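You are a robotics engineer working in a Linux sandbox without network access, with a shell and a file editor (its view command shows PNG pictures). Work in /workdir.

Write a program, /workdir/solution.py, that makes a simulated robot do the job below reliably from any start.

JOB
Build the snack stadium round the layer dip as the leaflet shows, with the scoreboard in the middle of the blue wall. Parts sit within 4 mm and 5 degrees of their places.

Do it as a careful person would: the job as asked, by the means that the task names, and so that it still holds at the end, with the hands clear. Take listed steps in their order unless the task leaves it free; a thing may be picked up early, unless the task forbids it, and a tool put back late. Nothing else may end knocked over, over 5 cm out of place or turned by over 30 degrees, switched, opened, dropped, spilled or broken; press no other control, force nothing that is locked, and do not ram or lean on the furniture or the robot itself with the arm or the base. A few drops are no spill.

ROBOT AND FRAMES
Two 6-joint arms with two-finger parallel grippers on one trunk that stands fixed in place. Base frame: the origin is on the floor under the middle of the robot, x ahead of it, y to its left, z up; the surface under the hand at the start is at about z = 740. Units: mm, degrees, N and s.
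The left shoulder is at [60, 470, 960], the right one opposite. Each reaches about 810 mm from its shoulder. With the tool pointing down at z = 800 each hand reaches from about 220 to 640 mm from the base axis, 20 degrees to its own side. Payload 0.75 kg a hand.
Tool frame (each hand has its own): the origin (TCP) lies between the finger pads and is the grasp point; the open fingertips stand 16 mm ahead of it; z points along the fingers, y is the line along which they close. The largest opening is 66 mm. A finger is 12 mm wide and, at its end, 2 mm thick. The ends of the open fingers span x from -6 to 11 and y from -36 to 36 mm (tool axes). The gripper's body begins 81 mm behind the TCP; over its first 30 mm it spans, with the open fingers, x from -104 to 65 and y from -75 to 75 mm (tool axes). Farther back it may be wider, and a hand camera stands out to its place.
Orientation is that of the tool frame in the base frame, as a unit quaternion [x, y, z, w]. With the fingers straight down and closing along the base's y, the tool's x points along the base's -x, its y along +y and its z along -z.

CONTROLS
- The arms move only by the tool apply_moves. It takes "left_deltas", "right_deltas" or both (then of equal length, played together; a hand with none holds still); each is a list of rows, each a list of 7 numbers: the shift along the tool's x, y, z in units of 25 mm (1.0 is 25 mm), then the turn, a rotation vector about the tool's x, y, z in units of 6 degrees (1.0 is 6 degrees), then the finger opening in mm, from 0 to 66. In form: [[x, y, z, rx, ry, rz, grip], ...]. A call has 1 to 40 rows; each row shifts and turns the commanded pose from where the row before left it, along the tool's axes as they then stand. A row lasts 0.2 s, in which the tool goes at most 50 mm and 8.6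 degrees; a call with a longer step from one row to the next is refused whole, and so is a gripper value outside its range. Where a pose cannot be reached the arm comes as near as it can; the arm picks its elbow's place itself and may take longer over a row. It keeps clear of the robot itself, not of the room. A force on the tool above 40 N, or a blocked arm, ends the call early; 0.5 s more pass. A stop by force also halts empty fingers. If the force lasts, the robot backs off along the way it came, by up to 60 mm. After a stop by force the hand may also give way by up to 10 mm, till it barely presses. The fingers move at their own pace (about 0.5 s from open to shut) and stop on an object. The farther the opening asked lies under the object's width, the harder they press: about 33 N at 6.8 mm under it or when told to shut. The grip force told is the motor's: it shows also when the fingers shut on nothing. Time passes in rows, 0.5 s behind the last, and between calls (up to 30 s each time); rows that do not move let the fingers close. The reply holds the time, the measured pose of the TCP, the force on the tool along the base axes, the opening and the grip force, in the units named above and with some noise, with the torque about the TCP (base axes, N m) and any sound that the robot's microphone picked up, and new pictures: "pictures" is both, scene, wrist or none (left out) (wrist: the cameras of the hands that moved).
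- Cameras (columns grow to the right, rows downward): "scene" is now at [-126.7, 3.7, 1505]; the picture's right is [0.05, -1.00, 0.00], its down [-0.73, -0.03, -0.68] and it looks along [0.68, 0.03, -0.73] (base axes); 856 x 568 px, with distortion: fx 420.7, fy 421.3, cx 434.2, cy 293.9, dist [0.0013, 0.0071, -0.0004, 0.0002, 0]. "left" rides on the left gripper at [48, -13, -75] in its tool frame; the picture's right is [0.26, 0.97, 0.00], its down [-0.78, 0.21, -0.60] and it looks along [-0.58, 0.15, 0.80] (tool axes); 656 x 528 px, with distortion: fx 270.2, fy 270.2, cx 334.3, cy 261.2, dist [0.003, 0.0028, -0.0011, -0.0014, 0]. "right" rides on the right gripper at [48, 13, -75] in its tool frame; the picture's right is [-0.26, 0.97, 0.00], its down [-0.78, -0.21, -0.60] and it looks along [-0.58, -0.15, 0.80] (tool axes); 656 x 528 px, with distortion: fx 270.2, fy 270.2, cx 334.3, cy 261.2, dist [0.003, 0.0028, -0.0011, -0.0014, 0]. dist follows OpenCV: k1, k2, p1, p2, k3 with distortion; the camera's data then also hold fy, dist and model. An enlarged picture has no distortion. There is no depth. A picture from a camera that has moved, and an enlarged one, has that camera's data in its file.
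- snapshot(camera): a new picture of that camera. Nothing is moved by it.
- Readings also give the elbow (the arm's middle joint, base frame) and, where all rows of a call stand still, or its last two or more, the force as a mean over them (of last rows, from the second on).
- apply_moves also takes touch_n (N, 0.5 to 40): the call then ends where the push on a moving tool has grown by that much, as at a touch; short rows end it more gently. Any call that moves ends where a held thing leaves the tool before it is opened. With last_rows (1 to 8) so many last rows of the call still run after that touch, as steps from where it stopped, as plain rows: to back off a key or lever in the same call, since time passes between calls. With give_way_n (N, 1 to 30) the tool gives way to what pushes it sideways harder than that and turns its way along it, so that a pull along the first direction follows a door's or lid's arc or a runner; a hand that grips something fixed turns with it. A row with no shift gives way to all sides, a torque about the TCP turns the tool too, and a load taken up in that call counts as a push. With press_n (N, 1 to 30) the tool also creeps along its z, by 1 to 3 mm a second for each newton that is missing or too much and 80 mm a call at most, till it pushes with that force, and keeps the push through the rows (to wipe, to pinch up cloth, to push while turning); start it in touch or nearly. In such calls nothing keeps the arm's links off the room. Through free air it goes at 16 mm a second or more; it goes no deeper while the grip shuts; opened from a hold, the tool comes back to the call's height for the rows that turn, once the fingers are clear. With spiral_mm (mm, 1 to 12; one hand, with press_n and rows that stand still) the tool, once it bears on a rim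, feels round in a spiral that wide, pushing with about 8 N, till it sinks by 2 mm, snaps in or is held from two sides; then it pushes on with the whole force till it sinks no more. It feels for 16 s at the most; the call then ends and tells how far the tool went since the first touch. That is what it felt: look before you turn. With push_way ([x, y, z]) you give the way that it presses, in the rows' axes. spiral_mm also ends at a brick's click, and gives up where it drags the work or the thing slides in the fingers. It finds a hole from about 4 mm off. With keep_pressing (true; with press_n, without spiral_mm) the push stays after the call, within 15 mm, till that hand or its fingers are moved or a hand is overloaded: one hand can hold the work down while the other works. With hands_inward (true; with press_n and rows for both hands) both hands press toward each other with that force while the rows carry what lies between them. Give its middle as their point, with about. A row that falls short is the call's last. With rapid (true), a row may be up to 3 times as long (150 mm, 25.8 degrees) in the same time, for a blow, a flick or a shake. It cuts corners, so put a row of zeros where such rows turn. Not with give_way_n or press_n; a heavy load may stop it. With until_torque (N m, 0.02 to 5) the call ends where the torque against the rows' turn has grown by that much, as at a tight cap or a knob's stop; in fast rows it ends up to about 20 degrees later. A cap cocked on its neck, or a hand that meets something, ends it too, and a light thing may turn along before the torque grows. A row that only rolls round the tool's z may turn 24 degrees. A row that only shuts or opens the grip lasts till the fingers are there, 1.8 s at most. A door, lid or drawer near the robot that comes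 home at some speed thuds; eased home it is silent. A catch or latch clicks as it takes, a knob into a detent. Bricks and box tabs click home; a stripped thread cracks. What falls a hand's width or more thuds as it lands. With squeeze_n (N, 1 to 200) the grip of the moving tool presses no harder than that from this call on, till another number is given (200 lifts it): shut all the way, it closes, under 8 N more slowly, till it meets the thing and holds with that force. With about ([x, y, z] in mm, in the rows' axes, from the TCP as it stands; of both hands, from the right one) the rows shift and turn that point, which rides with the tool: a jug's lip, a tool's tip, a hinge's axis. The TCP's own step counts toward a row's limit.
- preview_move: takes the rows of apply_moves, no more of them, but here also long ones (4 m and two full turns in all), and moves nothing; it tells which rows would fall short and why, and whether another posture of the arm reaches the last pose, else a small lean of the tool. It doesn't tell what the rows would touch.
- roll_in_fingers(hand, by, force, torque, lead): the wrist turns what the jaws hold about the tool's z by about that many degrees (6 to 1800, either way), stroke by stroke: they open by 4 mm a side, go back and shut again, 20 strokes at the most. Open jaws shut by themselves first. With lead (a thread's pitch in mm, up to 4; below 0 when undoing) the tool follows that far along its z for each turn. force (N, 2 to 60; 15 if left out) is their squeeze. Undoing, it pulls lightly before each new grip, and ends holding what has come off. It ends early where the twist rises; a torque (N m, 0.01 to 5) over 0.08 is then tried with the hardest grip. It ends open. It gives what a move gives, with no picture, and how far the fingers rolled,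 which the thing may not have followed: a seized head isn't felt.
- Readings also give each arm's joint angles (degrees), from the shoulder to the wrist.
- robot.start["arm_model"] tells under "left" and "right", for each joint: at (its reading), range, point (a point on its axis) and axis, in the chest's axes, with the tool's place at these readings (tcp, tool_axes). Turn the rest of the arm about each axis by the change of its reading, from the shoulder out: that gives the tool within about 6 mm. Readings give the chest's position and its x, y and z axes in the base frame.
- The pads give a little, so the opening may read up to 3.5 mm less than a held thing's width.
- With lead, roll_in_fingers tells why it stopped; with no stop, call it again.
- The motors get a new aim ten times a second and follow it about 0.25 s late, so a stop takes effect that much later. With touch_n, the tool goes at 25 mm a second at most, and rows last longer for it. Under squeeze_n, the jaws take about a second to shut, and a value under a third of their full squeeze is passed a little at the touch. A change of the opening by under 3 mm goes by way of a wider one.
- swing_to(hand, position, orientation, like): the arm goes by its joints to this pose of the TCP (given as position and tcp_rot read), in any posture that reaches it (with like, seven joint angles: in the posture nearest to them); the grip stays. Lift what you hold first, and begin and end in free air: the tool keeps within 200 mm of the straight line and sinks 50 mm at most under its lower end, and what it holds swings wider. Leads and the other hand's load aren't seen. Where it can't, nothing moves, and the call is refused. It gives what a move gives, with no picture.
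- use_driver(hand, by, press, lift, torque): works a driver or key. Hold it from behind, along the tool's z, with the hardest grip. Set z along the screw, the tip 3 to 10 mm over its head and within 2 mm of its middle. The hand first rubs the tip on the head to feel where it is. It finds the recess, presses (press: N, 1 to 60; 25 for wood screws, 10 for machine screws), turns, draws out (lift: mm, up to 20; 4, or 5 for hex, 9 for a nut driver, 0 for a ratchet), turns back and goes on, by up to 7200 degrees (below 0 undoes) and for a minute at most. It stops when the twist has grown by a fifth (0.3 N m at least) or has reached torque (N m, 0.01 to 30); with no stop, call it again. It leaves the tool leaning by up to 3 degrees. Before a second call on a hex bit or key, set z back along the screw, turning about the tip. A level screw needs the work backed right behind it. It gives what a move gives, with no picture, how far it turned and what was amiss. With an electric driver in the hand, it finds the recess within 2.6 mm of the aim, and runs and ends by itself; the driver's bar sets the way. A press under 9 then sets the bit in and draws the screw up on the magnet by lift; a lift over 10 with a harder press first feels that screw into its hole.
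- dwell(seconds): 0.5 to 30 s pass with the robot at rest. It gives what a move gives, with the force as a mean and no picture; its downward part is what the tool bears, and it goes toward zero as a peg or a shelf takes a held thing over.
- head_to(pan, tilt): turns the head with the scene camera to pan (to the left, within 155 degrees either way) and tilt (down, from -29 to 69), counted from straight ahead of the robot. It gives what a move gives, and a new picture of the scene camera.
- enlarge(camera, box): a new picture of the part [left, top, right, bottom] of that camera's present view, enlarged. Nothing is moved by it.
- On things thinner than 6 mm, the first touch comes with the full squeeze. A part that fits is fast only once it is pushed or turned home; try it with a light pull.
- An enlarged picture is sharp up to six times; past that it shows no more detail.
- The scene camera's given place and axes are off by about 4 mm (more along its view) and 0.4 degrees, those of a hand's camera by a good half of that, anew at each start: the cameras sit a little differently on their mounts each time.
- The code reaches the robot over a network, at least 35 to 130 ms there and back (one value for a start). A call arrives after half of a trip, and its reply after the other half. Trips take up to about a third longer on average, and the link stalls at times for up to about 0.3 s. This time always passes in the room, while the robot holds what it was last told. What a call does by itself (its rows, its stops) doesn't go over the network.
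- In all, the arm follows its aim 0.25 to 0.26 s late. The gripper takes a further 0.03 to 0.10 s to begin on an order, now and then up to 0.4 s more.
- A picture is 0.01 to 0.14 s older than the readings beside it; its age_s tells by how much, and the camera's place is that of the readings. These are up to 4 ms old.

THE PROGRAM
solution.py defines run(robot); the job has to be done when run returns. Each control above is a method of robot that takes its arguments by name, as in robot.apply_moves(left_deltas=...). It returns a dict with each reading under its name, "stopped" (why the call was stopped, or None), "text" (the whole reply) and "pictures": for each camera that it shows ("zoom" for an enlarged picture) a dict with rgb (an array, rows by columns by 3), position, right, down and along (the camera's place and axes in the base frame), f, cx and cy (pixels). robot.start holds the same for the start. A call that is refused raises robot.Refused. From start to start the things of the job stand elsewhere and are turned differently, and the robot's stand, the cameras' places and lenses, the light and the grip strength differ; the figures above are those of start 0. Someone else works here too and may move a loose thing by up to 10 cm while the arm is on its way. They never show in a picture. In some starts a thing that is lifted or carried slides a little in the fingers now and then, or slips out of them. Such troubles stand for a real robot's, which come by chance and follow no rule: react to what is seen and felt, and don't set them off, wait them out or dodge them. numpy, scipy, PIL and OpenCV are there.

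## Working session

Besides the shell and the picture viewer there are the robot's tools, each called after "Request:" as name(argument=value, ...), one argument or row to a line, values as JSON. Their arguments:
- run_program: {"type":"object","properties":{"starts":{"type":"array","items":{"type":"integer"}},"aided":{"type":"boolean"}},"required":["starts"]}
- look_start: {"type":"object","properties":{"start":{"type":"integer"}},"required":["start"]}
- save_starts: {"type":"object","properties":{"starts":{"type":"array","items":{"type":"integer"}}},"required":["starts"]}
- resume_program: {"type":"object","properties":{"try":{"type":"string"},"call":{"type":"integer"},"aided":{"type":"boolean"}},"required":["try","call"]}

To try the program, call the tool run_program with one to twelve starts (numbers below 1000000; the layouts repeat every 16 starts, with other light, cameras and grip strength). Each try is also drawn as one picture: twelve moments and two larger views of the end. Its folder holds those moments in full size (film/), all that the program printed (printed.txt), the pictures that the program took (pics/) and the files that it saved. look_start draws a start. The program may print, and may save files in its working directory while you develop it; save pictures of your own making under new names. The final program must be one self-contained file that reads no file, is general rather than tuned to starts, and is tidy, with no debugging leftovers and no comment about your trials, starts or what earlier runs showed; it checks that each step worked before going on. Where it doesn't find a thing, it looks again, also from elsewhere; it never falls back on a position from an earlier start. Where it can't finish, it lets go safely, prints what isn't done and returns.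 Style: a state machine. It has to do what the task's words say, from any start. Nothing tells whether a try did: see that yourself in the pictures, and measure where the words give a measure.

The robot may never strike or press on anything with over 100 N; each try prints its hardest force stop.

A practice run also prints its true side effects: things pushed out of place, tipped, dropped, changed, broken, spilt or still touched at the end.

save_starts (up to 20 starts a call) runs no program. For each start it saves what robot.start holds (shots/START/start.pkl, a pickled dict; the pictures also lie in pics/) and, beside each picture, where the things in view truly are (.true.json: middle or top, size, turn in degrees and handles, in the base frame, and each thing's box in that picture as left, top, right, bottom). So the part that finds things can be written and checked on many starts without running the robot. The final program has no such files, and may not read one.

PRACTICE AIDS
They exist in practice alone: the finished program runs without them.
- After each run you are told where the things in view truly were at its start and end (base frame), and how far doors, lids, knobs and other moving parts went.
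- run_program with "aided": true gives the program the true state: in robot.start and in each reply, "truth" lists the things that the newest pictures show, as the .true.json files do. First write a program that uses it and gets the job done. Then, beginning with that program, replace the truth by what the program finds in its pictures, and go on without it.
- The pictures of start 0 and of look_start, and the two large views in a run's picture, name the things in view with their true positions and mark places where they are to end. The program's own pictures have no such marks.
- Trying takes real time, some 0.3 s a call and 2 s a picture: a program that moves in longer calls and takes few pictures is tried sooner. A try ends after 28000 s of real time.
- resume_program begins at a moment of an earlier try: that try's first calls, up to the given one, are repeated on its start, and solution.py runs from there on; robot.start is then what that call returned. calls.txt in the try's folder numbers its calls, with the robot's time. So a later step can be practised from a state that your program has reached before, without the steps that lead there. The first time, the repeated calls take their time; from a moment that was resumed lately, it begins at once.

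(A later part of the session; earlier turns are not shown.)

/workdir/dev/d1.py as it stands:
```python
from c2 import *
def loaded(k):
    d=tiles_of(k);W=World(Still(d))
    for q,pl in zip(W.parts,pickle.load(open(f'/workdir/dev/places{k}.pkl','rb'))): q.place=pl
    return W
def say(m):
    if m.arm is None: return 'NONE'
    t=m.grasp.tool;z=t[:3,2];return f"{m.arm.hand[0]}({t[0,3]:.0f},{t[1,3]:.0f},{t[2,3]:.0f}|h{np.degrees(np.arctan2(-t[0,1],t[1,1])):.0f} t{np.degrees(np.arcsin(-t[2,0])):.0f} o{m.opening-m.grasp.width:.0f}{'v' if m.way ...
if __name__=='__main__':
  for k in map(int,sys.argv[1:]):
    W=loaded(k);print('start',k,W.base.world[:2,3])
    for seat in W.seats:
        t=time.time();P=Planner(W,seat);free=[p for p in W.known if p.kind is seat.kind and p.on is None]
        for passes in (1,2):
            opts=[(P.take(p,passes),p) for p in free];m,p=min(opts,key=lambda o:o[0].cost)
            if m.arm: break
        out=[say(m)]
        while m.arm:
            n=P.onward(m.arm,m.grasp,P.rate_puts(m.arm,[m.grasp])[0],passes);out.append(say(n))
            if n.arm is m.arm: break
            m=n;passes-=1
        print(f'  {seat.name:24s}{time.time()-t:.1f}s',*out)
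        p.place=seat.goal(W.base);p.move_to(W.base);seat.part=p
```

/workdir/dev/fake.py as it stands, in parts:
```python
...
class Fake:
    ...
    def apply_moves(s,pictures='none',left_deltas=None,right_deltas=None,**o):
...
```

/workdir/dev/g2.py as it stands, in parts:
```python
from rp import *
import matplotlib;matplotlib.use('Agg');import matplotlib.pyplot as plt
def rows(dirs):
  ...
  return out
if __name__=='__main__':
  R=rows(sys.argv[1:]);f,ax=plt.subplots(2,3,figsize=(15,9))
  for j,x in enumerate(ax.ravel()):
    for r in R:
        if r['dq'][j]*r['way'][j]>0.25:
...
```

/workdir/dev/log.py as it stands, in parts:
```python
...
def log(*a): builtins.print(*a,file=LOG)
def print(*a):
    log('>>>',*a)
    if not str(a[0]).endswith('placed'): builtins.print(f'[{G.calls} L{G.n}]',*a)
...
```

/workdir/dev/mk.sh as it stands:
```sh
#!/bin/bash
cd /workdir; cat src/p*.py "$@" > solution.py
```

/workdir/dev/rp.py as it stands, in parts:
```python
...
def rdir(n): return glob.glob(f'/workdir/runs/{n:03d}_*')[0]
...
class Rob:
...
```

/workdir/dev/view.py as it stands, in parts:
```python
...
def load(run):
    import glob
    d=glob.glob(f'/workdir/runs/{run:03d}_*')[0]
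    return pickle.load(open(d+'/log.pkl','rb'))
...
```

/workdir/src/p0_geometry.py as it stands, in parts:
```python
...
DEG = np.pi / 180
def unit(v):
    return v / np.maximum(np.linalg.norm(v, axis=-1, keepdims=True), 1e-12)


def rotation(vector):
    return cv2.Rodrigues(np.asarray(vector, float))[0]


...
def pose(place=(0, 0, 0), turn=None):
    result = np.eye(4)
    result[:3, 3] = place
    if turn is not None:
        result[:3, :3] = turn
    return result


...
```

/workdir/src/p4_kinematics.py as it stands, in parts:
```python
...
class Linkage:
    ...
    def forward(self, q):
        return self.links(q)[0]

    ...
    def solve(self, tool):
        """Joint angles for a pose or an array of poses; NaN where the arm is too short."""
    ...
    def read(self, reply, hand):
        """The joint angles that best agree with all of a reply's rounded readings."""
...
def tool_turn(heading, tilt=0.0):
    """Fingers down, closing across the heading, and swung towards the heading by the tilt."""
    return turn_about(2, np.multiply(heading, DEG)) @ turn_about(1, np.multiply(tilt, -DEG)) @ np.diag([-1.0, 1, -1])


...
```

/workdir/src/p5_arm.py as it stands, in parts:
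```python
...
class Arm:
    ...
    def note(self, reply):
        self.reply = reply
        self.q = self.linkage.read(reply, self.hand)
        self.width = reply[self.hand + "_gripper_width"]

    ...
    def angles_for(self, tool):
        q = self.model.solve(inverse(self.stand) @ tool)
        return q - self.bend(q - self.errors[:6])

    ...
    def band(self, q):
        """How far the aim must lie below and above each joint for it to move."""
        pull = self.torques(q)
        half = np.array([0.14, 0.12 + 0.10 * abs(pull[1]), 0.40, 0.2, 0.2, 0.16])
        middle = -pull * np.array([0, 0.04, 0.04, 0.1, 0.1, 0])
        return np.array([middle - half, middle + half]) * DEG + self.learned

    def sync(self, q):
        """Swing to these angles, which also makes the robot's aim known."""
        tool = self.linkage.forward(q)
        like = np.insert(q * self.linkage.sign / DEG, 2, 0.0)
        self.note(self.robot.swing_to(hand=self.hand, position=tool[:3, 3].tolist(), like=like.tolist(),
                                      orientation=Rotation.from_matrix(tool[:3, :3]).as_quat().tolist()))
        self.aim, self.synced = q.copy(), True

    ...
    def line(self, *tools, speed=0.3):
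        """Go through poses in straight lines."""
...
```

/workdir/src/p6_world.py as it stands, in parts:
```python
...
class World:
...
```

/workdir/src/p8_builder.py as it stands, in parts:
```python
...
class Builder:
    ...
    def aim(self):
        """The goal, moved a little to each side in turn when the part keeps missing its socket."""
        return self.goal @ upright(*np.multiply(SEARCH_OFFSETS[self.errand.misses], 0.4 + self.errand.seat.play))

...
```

View /workdir/v/a.png

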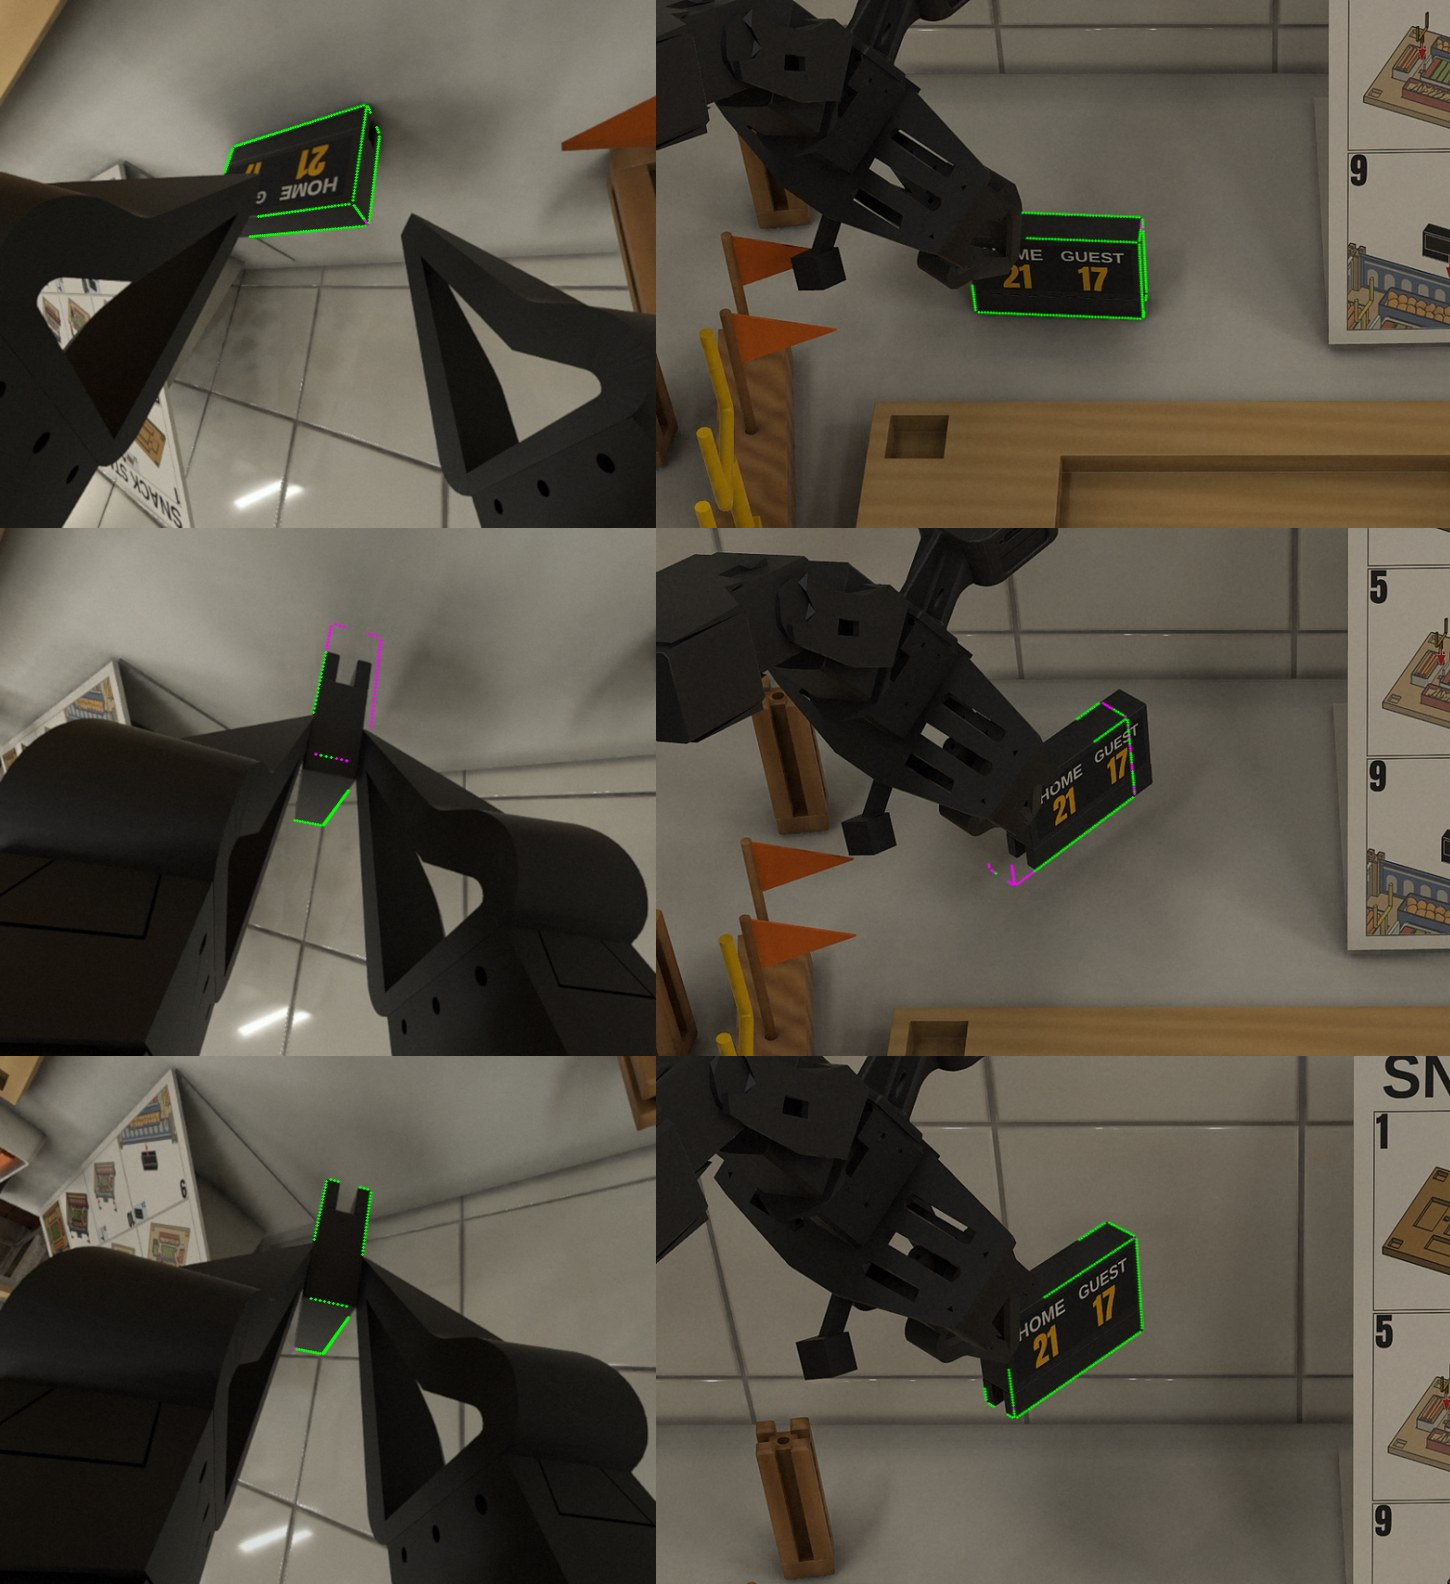

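```bash
cd /workdir/dev; cat > plot.py <<'EOF'
import cv2,numpy as np
COL=dict(k=(0,0,0),r=(0,0,255),b=(255,0,0),c=(200,200,0),g=(0,160,0),m=(255,0,255),o=(0,140,255))
def panel(pts,title='',w=480,h=380,lines=()):
    """pts: (x,y,colour,marker)"""
    im=np.full((h,w,3),255,np.uint8);P=np.array([p[:2] for p in pts]+[q for l,c in lines for q in l],float);lo,hi=P.min(0),P.max(0);pad=(hi-lo)*.05+1e-6;lo-=pad;hi+=pad
    f=lambda x,y:(int(35+(x-lo[0])/(hi[0]-lo[0])*(w-40)),int(h-18-(y-lo[1])/(hi[1]-lo[1])*(h-22)))
    for ax in(0,1):
        r=(hi-lo)[ax]/6;st=min((s for s in(.01,.02,.05,.1,.2,.5,1,2,5,10,20,50,100) if s>=r),default=200)
        for v in np.arange(np.ceil(lo[ax]/st)*st,hi[ax],st):
            a,b=(f(v,lo[1]),f(v,hi[1])) if ax==0 else (f(lo[0],v),f(hi[0],v));cv2.line(im,a,b,(215,215,215));cv2.putText(im,f'{v:.2g}' if abs(v)<10 and abs(v)>1e-9 else f'{v:.0f}',(a[0]-8,h-4) if ax==0 else (1,a[1]+4),0,.38,(0,0,0))
    for l,c in lines: cv2.polylines(im,[np.array([f(*q) for q in l])],False,COL[c],1,cv2.LINE_AA)
    for x,y,c,m in pts: cv2.drawMarker(im,f(x,y),COL[c],{'+':0,'x':1,'^':5,'v':6,'s':4}[m],6)
    cv2.putText(im,title,(40,14),0,.5,(0,0,0));return im
def show(ims,n=3):
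    ims=ims+[ims[0]*0+255]*(-len(ims)%n);cv2.imwrite('/workdir/v/p.png',np.vstack([np.hstack(ims[i:i+n]) for i in range(0,len(ims),n)]))
EOF
python3 - <<'EOF'
s=open('/workdir/dev/g2.py').read().replace("import matplotlib;matplotlib.use('Agg');import matplotlib.pyplot as plt","from plot import *")
s=s[:s.index("if __name__")]+'''if __name__=='__main__':
  R=rows(sys.argv[1:])
  show([panel([(r['t0'][j] if j not in(0,5) else r['t0'][1]+np.random.rand()*.1,r['e'][j],'k' if r['load']==0 else 'r' if r['load']>.2 else 'b' if r['load']>.1 else 'c' if r['load']>.05 else 'g','+' if r['way'][j]>0 else 's') for r in R if r['dq'][j]*r['way'][j]>0.25],str(j)) for j in range(6)])
'''
open('/workdir/dev/g2.py','w').write(s)
EOF
python3 g2.py 014_start14 014_start9 && echo ok
```

```text
ok
```

View /workdir/v/p.png

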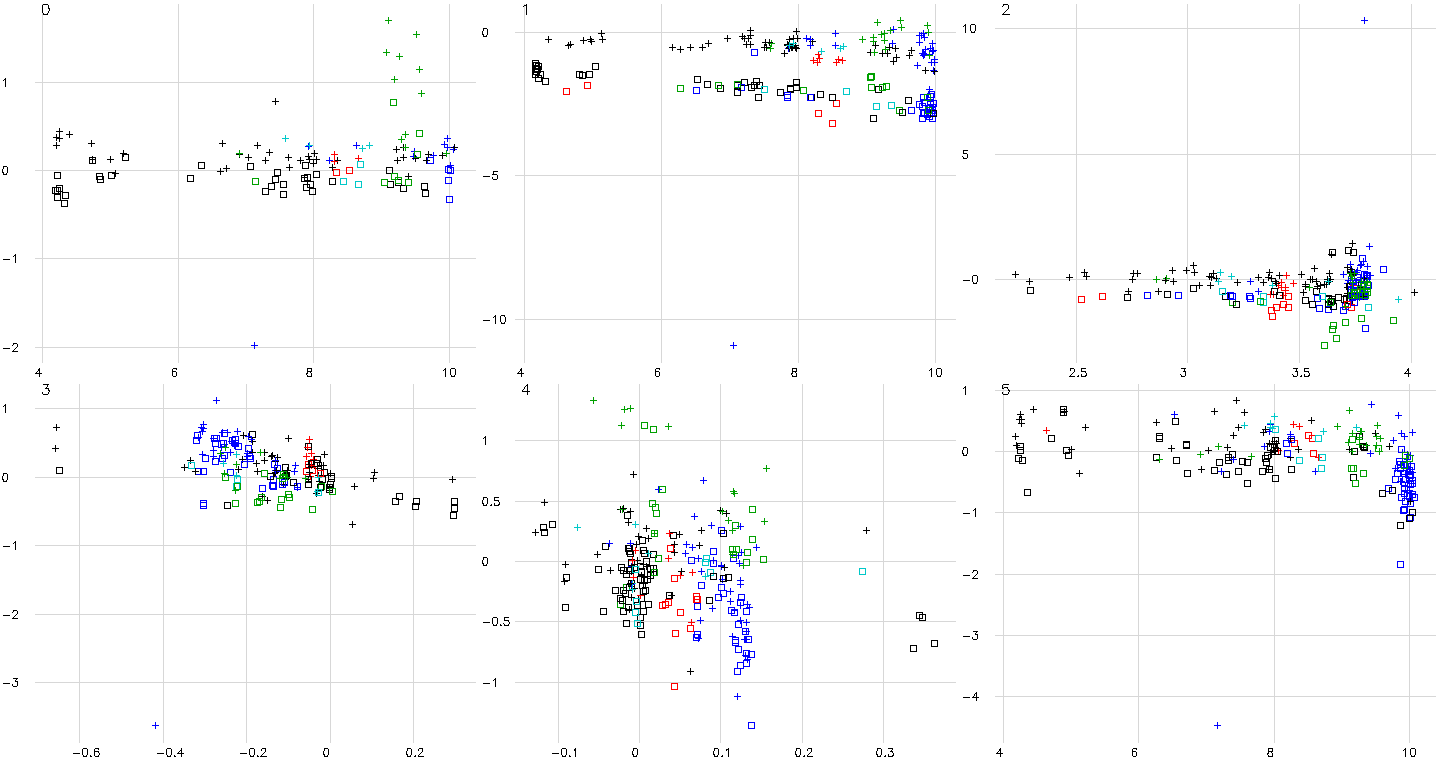

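```bash
cd /workdir/dev; cat > g3.py <<'EOF'
from g2 import *
L=pickle.load(open(f'/workdir/runs/014_start14/log.pkl','rb'));W=World(Rob(L['start']));K=W.arms[1].linkage
S=[s for s in L['sends'] if s[2]=='right' and s[0]>35][:95]
ims=[]
for j in range(6):
    a=[(i,s[3][-1][j]/DEG) for i,s in enumerate(S)];q=[(i,s[5][j]/DEG) for i,s in enumerate(S)]
    ims.append(panel([(i,x-y,'k' if len(s[3])>2 else 'r','+' if s[5][j]>s[4][j] else 's') for (i,x),(_,y),s in zip(a,q,S)],str(j),lines=[([(i,x-y) for (i,x),(_,y) in zip(a,q)],'c')],w=720,h=260))
show(ims,2)
for d in ('014_start14','014_start9'):
  L=pickle.load(open(f'/workdir/runs/{d}/log.pkl','rb'));n=0
  for s in L['sends']:
    if len(s[3])==2 and np.abs(s[3][0]-s[3][1]).max()<1e-9 and s[1]=='APPROACH' and n<5: print(s[0],s[1],((s[5]-s[4])/DEG).round(2));n+=1
EOF
python3 g3.py
```

```text
37 APPROACH [ 0.    0.03  0.36 -0.02 -0.45 -0.1 ]
94 APPROACH [ 0.01  0.04  0.16  0.29 -0.08 -0.3 ]
37 APPROACH [-0.05  0.01  0.01  0.1  -0.02 -0.04]
71 APPROACH [0.02 0.01 0.07 0.19 0.04 0.  ]
88 APPROACH [ 0.03  0.06 -0.02 -0.04  0.1   0.13]
135 APPROACH [ 0.01  0.03  0.15  0.1  -0.2  -0.15]
168 APPROACH [ 0.    0.06  0.19  0.3  -0.13 -0.19]
```

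View /workdir/v/p.png

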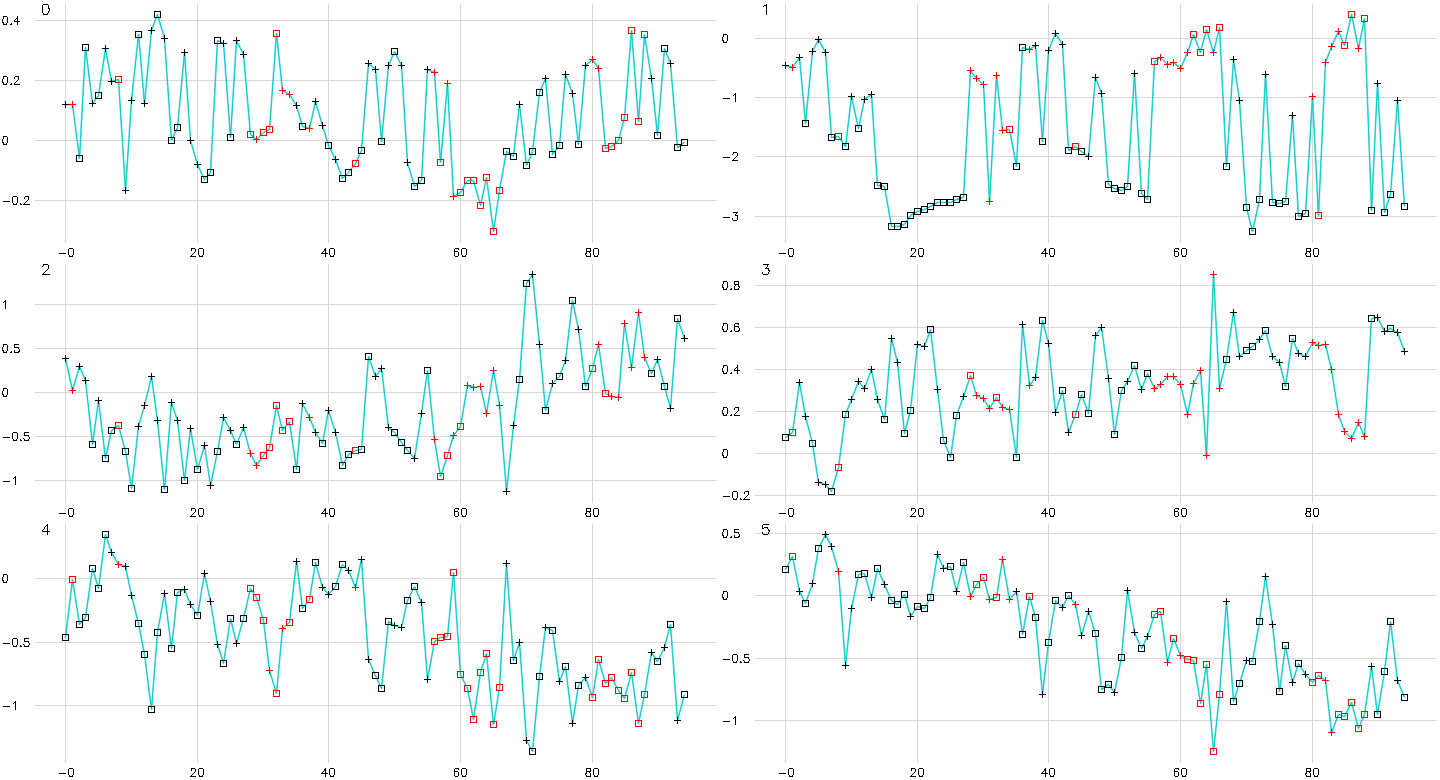

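```bash
cd /workdir/dev; cat > x1.py <<'EOF'


import pickle
def run(robot):
    W=World(robot);R=[];rng=np.random.default_rng(1)
    for a,p in zip(W.arms,((470,150,960),(400,-200,960))): a.sync(a.angles_for(pose(p,tool_turn(-35*a.side,15))))
    def go(tag,rows):
        rows=[list(map(float,r))+[66.] for r in rows];r=robot.apply_moves(left_deltas=rows,right_deltas=rows,pictures='none')
        R.append((tag,rows,r['time'],[a.linkage.read(r,a.hand) for a in W.arms],{k:v for k,v in r.items() if k.startswith(('left','right'))}))
    z=np.zeros(6);e=np.eye(6)/np.array([25,25,25,6,6,6])
    for i in range(12): go('A',[z])
    for s in(1,-1):
        for i in range(25): go('B',[e[5]*.05*s])
    for s in(1,-1):
        for i in range(30): go('C',[e[1]*.15*s])
    for i in range(8):
        d=rng.normal(size=3);d=np.r_[d/np.linalg.norm(d),0,0,0]
        go('D',[d]*2+[-d]*2)
        for k in range(3): go('D',[z])
    for i in range(8):
        d=np.r_[0,0,0,unit(rng.normal(size=3))]
        go('E',[d]*2+[-d]*2)
        for k in range(2): go('E',[z])
    for i in range(8):
        go('F',[e[5]*3]*1+[-e[5]*3]*1+[z]*4)
    for i in range(6):
        go('G',[z]*40)
    pickle.dump((R,robot.start,[a.aim for a in W.arms]),open('x.pkl','wb'))
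EOF
./mk.sh dev/x1.py
```

```text
(no output)
```

Request:
run_program(
  starts=[14],
)

```text
start 14: the program ran to its end; ended at 215 s after 194 calls; force stops 0; side effects: none; picture: runs/015_start14/film.png
truly, at the start (base frame, mm): stadium base middle [426.0, -12.0, 750.0], turned -91.0 degrees; layer dip dish middle [312.0, -339.0, 770.0], turned -83.0 degrees; red snack tray middle [422.0, -344.0, 761.0], turned -89.0 degrees; blue snack tray middle [487.0, -325.0, 761.0], turned -90.0 degrees; white snack tray middle [556.0, -282.0, 761.0], turned -96.0 degrees; black snack tray middle [567.0, -422.0, 761.0], turned -91.0 degrees; red stadium wall middle [496.0, 436.0, 778.0], turned -13.0 degrees; blue stadium wall middle [488.0, 401.0, 778.0], turned -13.0 degrees; white stadium wall middle [480.0, 366.0, 778.0], turned -13.0 degrees; white stadium wall middle [471.0, 331.0, 778.0], turned -13.0 degrees; corner post middle [337.0, 543.0, 782.0], turned 57.0 degrees; corner post middle [299.0, 305.0, 782.0], turned 80.0 degrees; corner post middle [607.0, 98.0, 782.0], turned 131.0 degrees; corner post middle [302.0, 450.0, 782.0], turned -61.0 degrees; goal post middle [293.0, 237.0, 808.0], turned -87.0 degrees; orange pennant middle [460.0, 222.0, 792.0], turned -87.0 degrees
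truly, at the end (base frame, mm): stadium base middle [426.0, -12.0, 750.0], turned -91.0 degrees; layer dip dish middle [312.0, -339.0, 770.0], turned -83.0 degrees; red snack tray middle [422.0, -344.0, 761.0], turned -89.0 degrees; blue snack tray middle [487.0, -325.0, 761.0], turned -90.0 degrees; white snack tray middle [556.0, -282.0, 761.0], turned -96.0 degrees; black snack tray middle [567.0, -422.0, 761.0], turned -91.0 degrees; red stadium wall middle [496.0, 436.0, 778.0], turned -13.0 degrees; blue stadium wall middle [488.0, 401.0, 778.0], turned -13.0 degrees; white stadium wall middle [480.0, 366.0, 778.0], turned -13.0 degrees; white stadium wall middle [471.0, 331.0, 778.0], turned -13.0 degrees; corner post middle [337.0, 543.0, 782.0], turned 57.0 degrees; corner post middle [299.0, 305.0, 782.0], turned 80.0 degrees; corner post middle [607.0, 98.0, 782.0], turned 131.0 degrees; corner post middle [302.0, 450.0, 782.0], turned -61.0 degrees; goal post middle [293.0, 237.0, 808.0], turned -87.0 degrees; orange pennant middle [460.0, 222.0, 792.0], turned -87.0 degrees
```

```bash
cd /workdir/dev; cat > g4.py <<'EOF'
from rp import *
from plot import *
R,start,aim0=pickle.load(open(rdir(int(sys.argv[1]))+'/x.pkl','rb'));W=World(Rob(start));ims=[]
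for h,a in enumerate(W.arms):
    K=a.linkage;T=K.forward(aim0[h]);E=[];C=[]
    for tag,rows,t,qs,_ in R:
        for r in rows: T=T@pose(np.array(r[:3])*25,rotation(np.array(r[3:6])*6*DEG))
        E.append((qs[h]-aim0[h])/DEG);C.append((K.solve(T)-aim0[h])/DEG)
    E=np.array(E);C=np.array(C);tags=[r[0] for r in R];marks=[(tags.index(t),0,'k','s') for t in sorted(set(tags))]
    for js in((0,1,2),(3,4,5)):
        ims.append(panel(marks,f'{a.hand} {js}',760,380,[(list(enumerate(E[:,j]-(E[0,j] if j==1 else 0))),c) for j,c in zip(js,'rgb')]+[(list(enumerate(C[:,j])),c) for j,c in zip(js,'okc')]))
show(ims,2)
EOF
python3 g4.py 15
```

```text
(no output)
```

View /workdir/v/p.png

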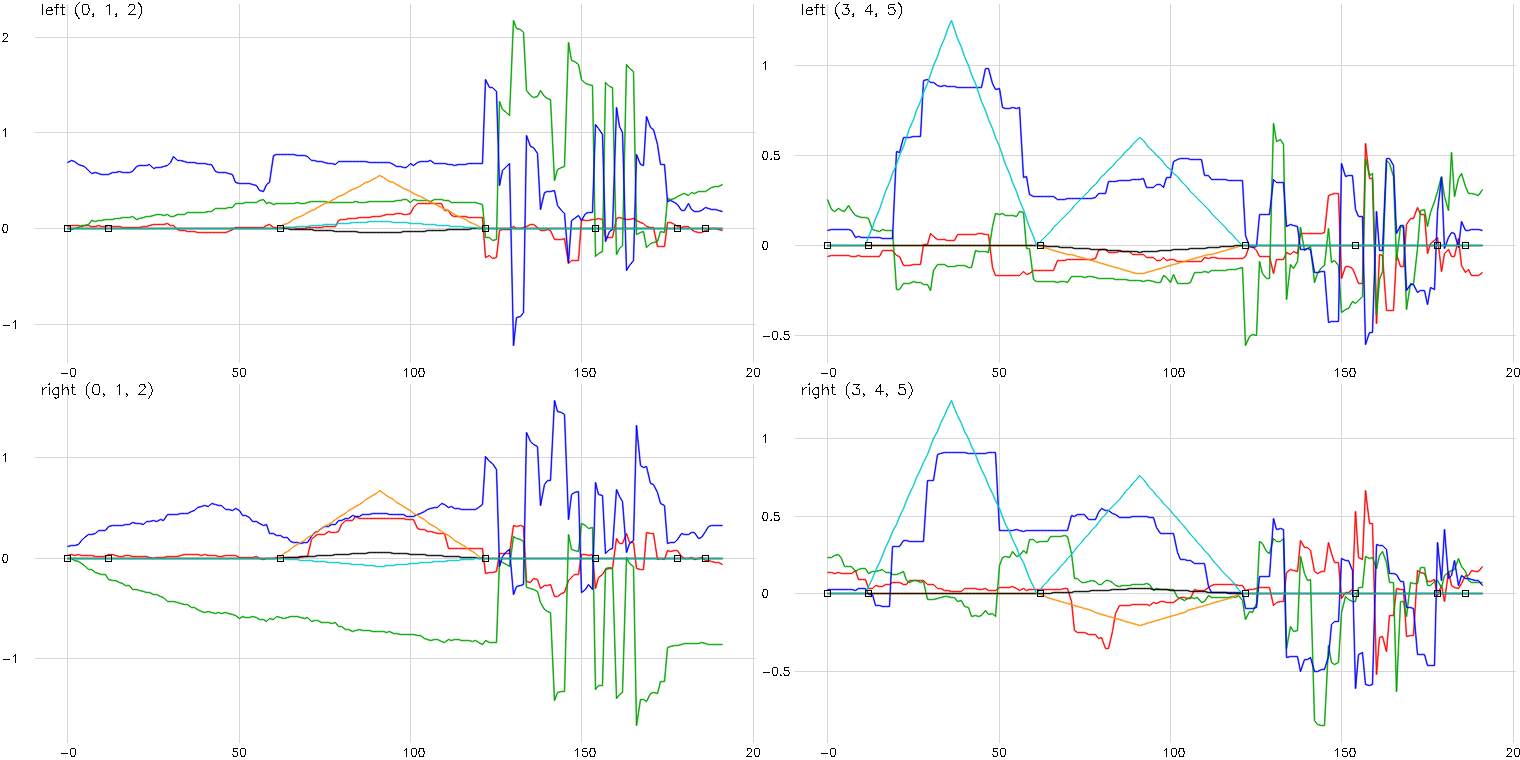

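```bash
cd /workdir/dev; cat > x1.py <<'EOF'


import pickle
def run(robot):
    W=World(robot);R=[];rng=np.random.default_rng(1)
    for a,p in zip(W.arms,((420,200,960),(400,-200,960))): a.sync(a.angles_for(pose(p,tool_turn(-35*a.side,15))))
    z=np.zeros(6);e=np.eye(6)/np.array([25,25,25,6,6,6])
    for tag,kw in (('A',dict(touch_n=40)),('B',dict(until_torque=5)),('C',dict(rapid=True)),('D',dict(give_way_n=30))):
        def go(rows):
            rows=[list(map(float,r))+[66.] for r in rows]
            try: r=robot.apply_moves(left_deltas=rows,right_deltas=rows,pictures='none',**kw)
            except robot.Refused as x:
                robot.apply_moves(left_deltas=rows,pictures='none',**kw);r=robot.apply_moves(right_deltas=rows,pictures='none',**kw)
            if r['stopped']: print(tag,r['stopped'])
            R.append((tag,rows,r['time'],[a.linkage.read(r,a.hand) for a in W.arms],{k:v for k,v in r.items() if k.startswith(('left','right'))}))
        for s in(1,-1):
            for i in range(11): go([e[5]*.12*s])
        for s in(1,-1):
            for i in range(12): go([e[1]*.4*s])
    pickle.dump((R,robot.start,[a.aim for a in W.arms]),open('x.pkl','wb'))
EOF
./mk.sh dev/x1.py
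```

```text
(no output)
```

Request:
run_program(
  starts=[14],
)

```text
start 14: the program ran to its end; ended at 145 s after 186 calls; force stops 0; side effects: none; picture: runs/016_start14/film.png
truly, at the start (base frame, mm): stadium base middle [426.0, -12.0, 750.0], turned -91.0 degrees; layer dip dish middle [312.0, -339.0, 770.0], turned -83.0 degrees; red snack tray middle [422.0, -344.0, 761.0], turned -89.0 degrees; blue snack tray middle [487.0, -325.0, 761.0], turned -90.0 degrees; white snack tray middle [556.0, -282.0, 761.0], turned -96.0 degrees; black snack tray middle [567.0, -422.0, 761.0], turned -91.0 degrees; red stadium wall middle [496.0, 436.0, 778.0], turned -13.0 degrees; blue stadium wall middle [488.0, 401.0, 778.0], turned -13.0 degrees; white stadium wall middle [480.0, 366.0, 778.0], turned -13.0 degrees; white stadium wall middle [471.0, 331.0, 778.0], turned -13.0 degrees; corner post middle [337.0, 543.0, 782.0], turned 57.0 degrees; corner post middle [299.0, 305.0, 782.0], turned 80.0 degrees; corner post middle [607.0, 98.0, 782.0], turned 131.0 degrees; corner post middle [302.0, 450.0, 782.0], turned -61.0 degrees; goal post middle [293.0, 237.0, 808.0], turned -87.0 degrees; orange pennant middle [460.0, 222.0, 792.0], turned -87.0 degrees
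truly, at the end (base frame, mm): stadium base middle [426.0, -12.0, 750.0], turned -91.0 degrees; layer dip dish middle [312.0, -339.0, 770.0], turned -83.0 degrees; red snack tray middle [422.0, -344.0, 761.0], turned -89.0 degrees; blue snack tray middle [487.0, -325.0, 761.0], turned -90.0 degrees; white snack tray middle [556.0, -282.0, 761.0], turned -96.0 degrees; black snack tray middle [567.0, -422.0, 761.0], turned -91.0 degrees; red stadium wall middle [496.0, 436.0, 778.0], turned -13.0 degrees; blue stadium wall middle [488.0, 401.0, 778.0], turned -13.0 degrees; white stadium wall middle [480.0, 366.0, 778.0], turned -13.0 degrees; white stadium wall middle [471.0, 331.0, 778.0], turned -13.0 degrees; corner post middle [337.0, 543.0, 782.0], turned 57.0 degrees; corner post middle [299.0, 305.0, 782.0], turned 80.0 degrees; corner post middle [607.0, 98.0, 782.0], turned 131.0 degrees; corner post middle [302.0, 450.0, 782.0], turned -61.0 degrees; goal post middle [293.0, 237.0, 808.0], turned -87.0 degrees; orange pennant middle [460.0, 222.0, 792.0], turned -87.0 degrees
```

```bash
cd /workdir/dev; python3 g4.py 16
```

```text
(no output)
```

View /workdir/v/p.png

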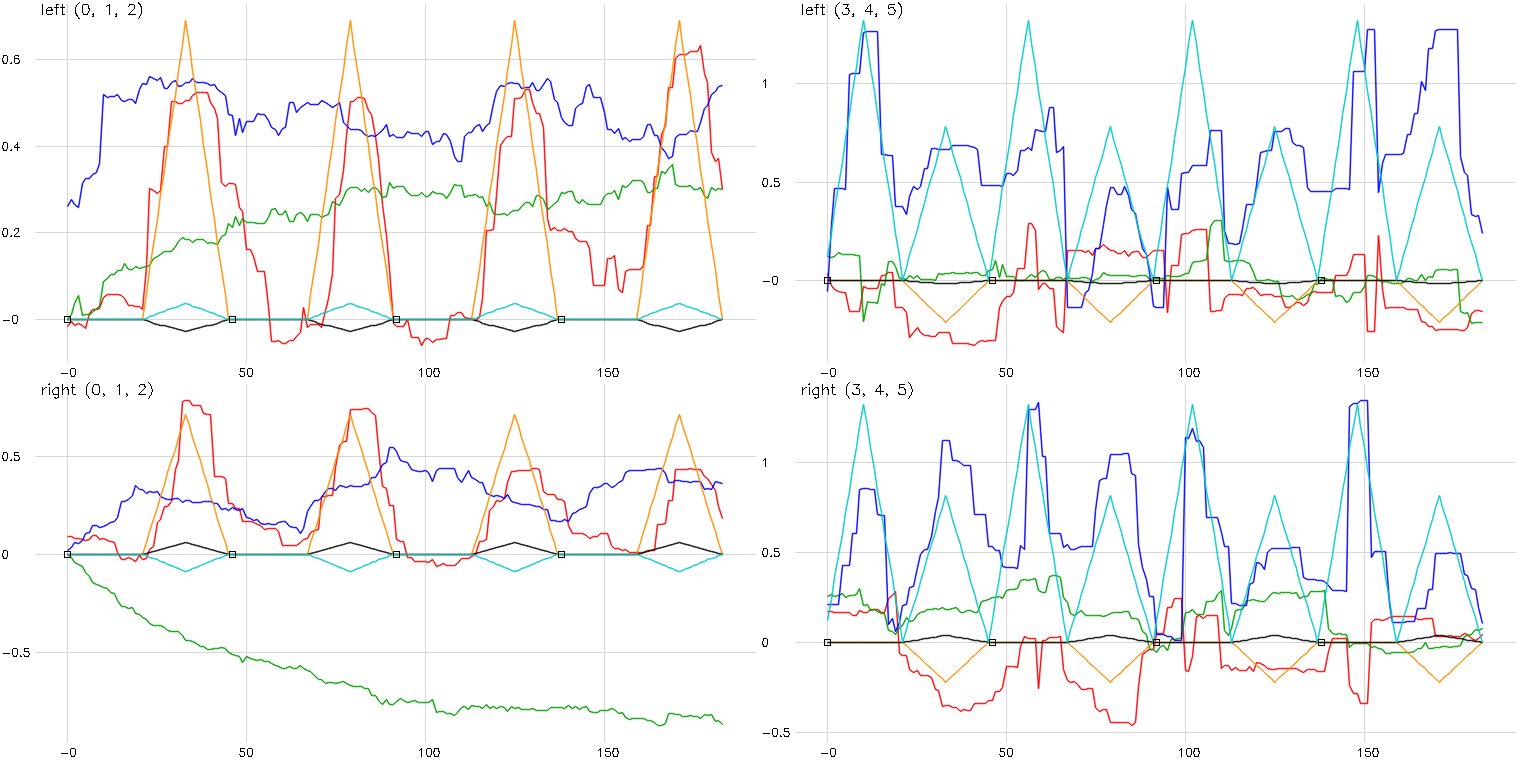

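```bash
cd /workdir/dev; cat > x1.py <<'EOF'


import pickle
def run(robot):
    W=World(robot);R=[]
    for a,p in zip(W.arms,((480,100,940),(400,-200,940))): a.sync(a.angles_for(pose(p,tool_turn(-35*a.side+40,20))))
    aim0=[a.aim.copy() for a in W.arms]
    def go(tag,j,d):
        rows={}
        for a in W.arms:
            new=a.aim+np.eye(6)[j]*d*DEG;rows[a.hand+'_deltas']=a.rows([new]);a.aim=new
        r=robot.apply_moves(**rows,pictures='none')
        R.append((tag,[a.aim for a in W.arms],[a.linkage.read(r,a.hand) for a in W.arms]))
    for j,d in ((3,.05),(4,.05),(0,.03),(2,.08),(1,.08)):
        if j==1: go(j,j,1.6)
        for s,n in((1,14),(-1,20 if j!=1 else 0),(1,14)):
            for i in range(n): go(j,j,d*s)
    pickle.dump((R,robot.start,aim0),open('x.pkl','wb'))
EOF
./mk.sh dev/x1.py; cat > g4.py <<'EOF'
from rp import *
from plot import *
R,start,aim0=pickle.load(open(glob.glob('/workdir/runs/*/x.pkl') and sorted(glob.glob('/workdir/runs/*/x.pkl'))[-1],'rb'));ims=[]
for j in (3,4,0,2,1):
    S=[r for r in R if r[0]==j];L=[]
    for h,c in zip((0,1),'rb'):
        q=np.array([r[2][h] for r in S])/DEG;q-=q[0];L.append((list(enumerate(q[:,j])),c));print(j,h,'others ptp',np.ptp(q,axis=0).round(2))
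    a=np.array([r[1][0][j] for r in S])/DEG;L.append((list(enumerate(a-a[0])),'k'))
    ims.append(panel([],str(j),460,300,L))
show(ims,3)
EOF
```

```text
(no output)
```

Request:
run_program(
  starts=[14],
)

```text
start 14: the program ran to its end; ended at 175 s after 223 calls; force stops 0; side effects: none; picture: runs/017_start14/film.png
truly, at the start (base frame, mm): stadium base middle [426.0, -12.0, 750.0], turned -91.0 degrees; layer dip dish middle [312.0, -339.0, 770.0], turned -83.0 degrees; red snack tray middle [422.0, -344.0, 761.0], turned -89.0 degrees; blue snack tray middle [487.0, -325.0, 761.0], turned -90.0 degrees; white snack tray middle [556.0, -282.0, 761.0], turned -96.0 degrees; black snack tray middle [567.0, -422.0, 761.0], turned -91.0 degrees; red stadium wall middle [496.0, 436.0, 778.0], turned -13.0 degrees; blue stadium wall middle [488.0, 401.0, 778.0], turned -13.0 degrees; white stadium wall middle [480.0, 366.0, 778.0], turned -13.0 degrees; white stadium wall middle [471.0, 331.0, 778.0], turned -13.0 degrees; corner post middle [337.0, 543.0, 782.0], turned 57.0 degrees; corner post middle [299.0, 305.0, 782.0], turned 80.0 degrees; corner post middle [607.0, 98.0, 782.0], turned 131.0 degrees; corner post middle [302.0, 450.0, 782.0], turned -61.0 degrees; goal post middle [293.0, 237.0, 808.0], turned -87.0 degrees; orange pennant middle [460.0, 222.0, 792.0], turned -87.0 degrees
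truly, at the end (base frame, mm): stadium base middle [426.0, -12.0, 750.0], turned -91.0 degrees; layer dip dish middle [312.0, -339.0, 770.0], turned -83.0 degrees; red snack tray middle [422.0, -344.0, 761.0], turned -89.0 degrees; blue snack tray middle [487.0, -325.0, 761.0], turned -90.0 degrees; white snack tray middle [556.0, -282.0, 761.0], turned -96.0 degrees; black snack tray middle [567.0, -422.0, 761.0], turned -91.0 degrees; red stadium wall middle [496.0, 436.0, 778.0], turned -13.0 degrees; blue stadium wall middle [488.0, 401.0, 778.0], turned -13.0 degrees; white stadium wall middle [480.0, 366.0, 778.0], turned -13.0 degrees; white stadium wall middle [471.0, 331.0, 778.0], turned -13.0 degrees; corner post middle [337.0, 543.0, 782.0], turned 57.0 degrees; corner post middle [299.0, 305.0, 782.0], turned 80.0 degrees; corner post middle [607.0, 98.0, 782.0], turned 131.0 degrees; corner post middle [302.0, 450.0, 782.0], turned -61.0 degrees; goal post middle [293.0, 237.0, 808.0], turned -87.0 degrees; orange pennant middle [460.0, 222.0, 792.0], turned -87.0 degrees
```

```bash
cd /workdir/dev; python3 g4.py
```

```text
3 0 others ptp [0.13 0.3  0.41 0.81 0.71 0.36]
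3 1 others ptp [0.17 0.46 0.41 0.75 0.36 0.65]
4 0 others ptp [0.09 0.2  0.64 0.39 0.28 0.22]
4 1 others ptp [0.05 0.28 0.31 0.4  1.11 0.24]
0 0 others ptp [0.42 0.11 0.45 0.12 0.58 0.42]
0 1 others ptp [0.39 0.1  0.24 0.35 0.32 0.51]
2 0 others ptp [0.23 0.2  2.   0.35 0.87 0.43]
2 1 others ptp [0.17 0.12 1.95 0.44 0.81 0.77]
1 0 others ptp [0.13 1.79 0.34 0.13 0.61 0.35]
1 1 others ptp [0.23 2.51 0.15 0.47 0.48 0.51]
```

View /workdir/v/p.png

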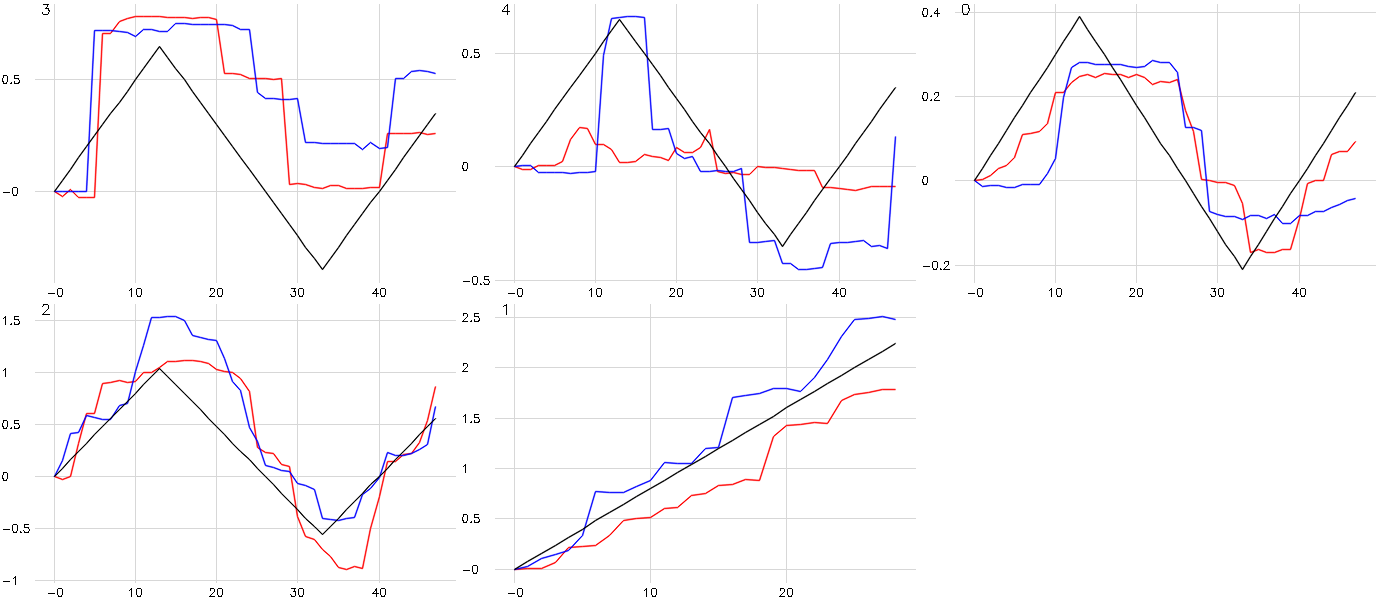

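```bash
cd /workdir/dev; cat > g5.py <<'EOF'
from rp import *
R,start,aim0=pickle.load(open(sorted(glob.glob('/workdir/runs/*/x.pkl'))[-1],'rb'));W=World(Rob(start));h=1;K=W.arms[h].linkage
for j in(3,4,1):
  S=[r for r in R if r[0]==j];q=np.array([r[2][h] for r in S]);a=np.array([r[1][h] for r in S]);print('joint',j)
  for i in range(1,len(S)):
    d=(q[i]-q[i-1])/DEG
    if np.abs(d).max()>.16: print(i,' '.join(f'{x*100:4.0f}' for x in d),'| e',' '.join(f'{x*100:4.0f}' for x in (a[i]-q[i])/DEG))
EOF
python3 g5.py
```

```text
joint 3
5   -5   -0   17   72  -17  -65 | e  -12 -145  -21    7  -16   30
6   -2   -2    1   -0    0   27 | e  -10 -143  -22   12  -17    3
25   -0   -1   -3  -28    3    3 | e   -1 -118  -41   15   -1   -2
31    1    3    2  -19   -3    3 | e   -3 -115  -42    7    1   -0
42    0    1   -4   31    8  -18 | e   -8 -108  -33   14   -9    2
46   -0   -1   -1   -0   17    1 | e   -8 -105  -30   31  -28    1
joint 4
11    1   -3    4    2   51    2 | e   -9  -94  -29   37  -20   -2
12   -2    2   -5    3   16   -0 | e   -7  -96  -24   35  -31   -2
17    0    1    2    5  -49   -4 | e   -7  -95  -23   30    2    2
29   -1   -1   -1   15  -32  -23 | e   -6  -89  -34    8   -8   11
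47   -0   -1   -7    2   49    2 | e   -6  -78  -45    6   -4   10
joint 1
1   -1    3    2   -8   -2   20 | e   23    0  -36   -5  -10   21
2    0    8    4   -4   -4   19 | e   23   -0  -40   -1   -6    2
5    3   15    3   -2  -20   -0 | e   20    1  -41    1   22    3
6   -0   44   -3   -2   35   -8 | e   20  -35  -38    4  -13   12
11    0   18    1  -24   -2   19 | e    9  -23  -40   31   -6    2
14   -1   15    3    2  -16   -8 | e   10  -13  -49   19   19   13
16    0   50    0  -11   29   20 | e   10  -48  -49   30  -10   -7
23    2   19    0    1   -9    2 | e    1  -30  -43   29    2  -10
24    0   23   -5    2    3   -0 | e    1  -44  -38   26   -1  -10
25   -3   16    2    2   -3   -3 | e    3  -53  -40   24    2   -7
28    1   -3    4   10  -19   -9 | e    1  -29  -39    8   31   -1
```

```bash
cd /workdir/dev; cat > x1.py <<'EOF'


import pickle
def run(robot):
    W=World(robot);R=[];rng=np.random.default_rng(0)
    for a,p in zip(W.arms,((480,100,940),(400,-200,940))): a.sync(a.angles_for(pose(p,tool_turn(-35*a.side+40,20))))
    aim0=[a.aim.copy() for a in W.arms]
    def go(tag,offs):
        rows={}
        for a,a0,o in zip(W.arms,aim0,offs):
            new=[a0+x*DEG for x in o];rows[a.hand+'_deltas']=a.rows(new);a.aim=new[-1]
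        r=robot.apply_moves(**rows,pictures='none')
        for a in W.arms: a.note(r)
        R.append((tag,[a.aim for a in W.arms],[a.q for a in W.arms]))
    P=[[-1,0],[-1.5,-1,-.5,0],[-1.5,-.7,-.3,-.1,0],[-1,-1,.7,.7,-.4,.2,0],[-3,-2,-1,0]]
    sets=[np.array([0,0,0,1,1,0.]),np.array([.5,0,1.3,0,0,0])]
    for k,p in enumerate(P):
        for s in (sets,sets[::-1]):
            for i in range(9):
                d=rng.normal(size=6)*.2
                go((k,s is sets),[[m*(x+d) for x in p] for m in s])
    for i in range(14):
        go('up',[[np.array([0,-3.,0,-1,-1,-1]),np.array([0,-3.,0,-.5,-.5,-.5]),np.array([0,-1,0,0,0,0]),np.array([0,.2,0,0,0,0])]]*2)
        mid=[(a.q+a.band(a.q).mean(0)-a0)/DEG*[1,0,1,1,1,1] for a,a0 in zip(W.arms,aim0)]
        go('relax',[[m+[0,.2,0,0,0,0]] for m in mid])
        go('down',[[m+[0,x,0,0,0,0] for x in ((1.0,1.5) if i%2 else (.7,.9,1.1,1.3,1.5))] for m in mid])
    pickle.dump((R,robot.start,aim0),open('x.pkl','wb'))
EOF
./mk.sh dev/x1.py; cat > g5.py <<'EOF'
from rp import *
R,start,aim0=pickle.load(open(sorted(glob.glob('/workdir/runs/*/x.pkl'))[-1],'rb'));f=lambda v:' '.join(f'{x*100:4.0f}' for x in v)
for k in range(5):
  for h in(0,1):
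    out=[]
    for s in (True,False):
        e=np.array([r[1][h]-r[2][h] for r in R if r[0]==(k,s)])[1:]/DEG;js=[3,4] if s==(h==0) else [0,2]
        out.append(f'j{js} mean {f(e.mean(0)[js])} sd {f(e.std(0))}')
    print(k,h,*sorted(out),sep=' | ')
for h in(0,1):
  for t in('relax','down'):
    d=np.array([R[i][2][h]-R[i-1][2][h] for i in range(len(R)) if R[i][0]==t])/DEG
    for nm,dd in(('slow',d[::2]),('fast',d[1::2])): print(h,t,nm,'mean',f(dd.mean(0)),'rms',f(np.sqrt((dd**2).mean(0))))
EOF
```

```text
(no output)
```

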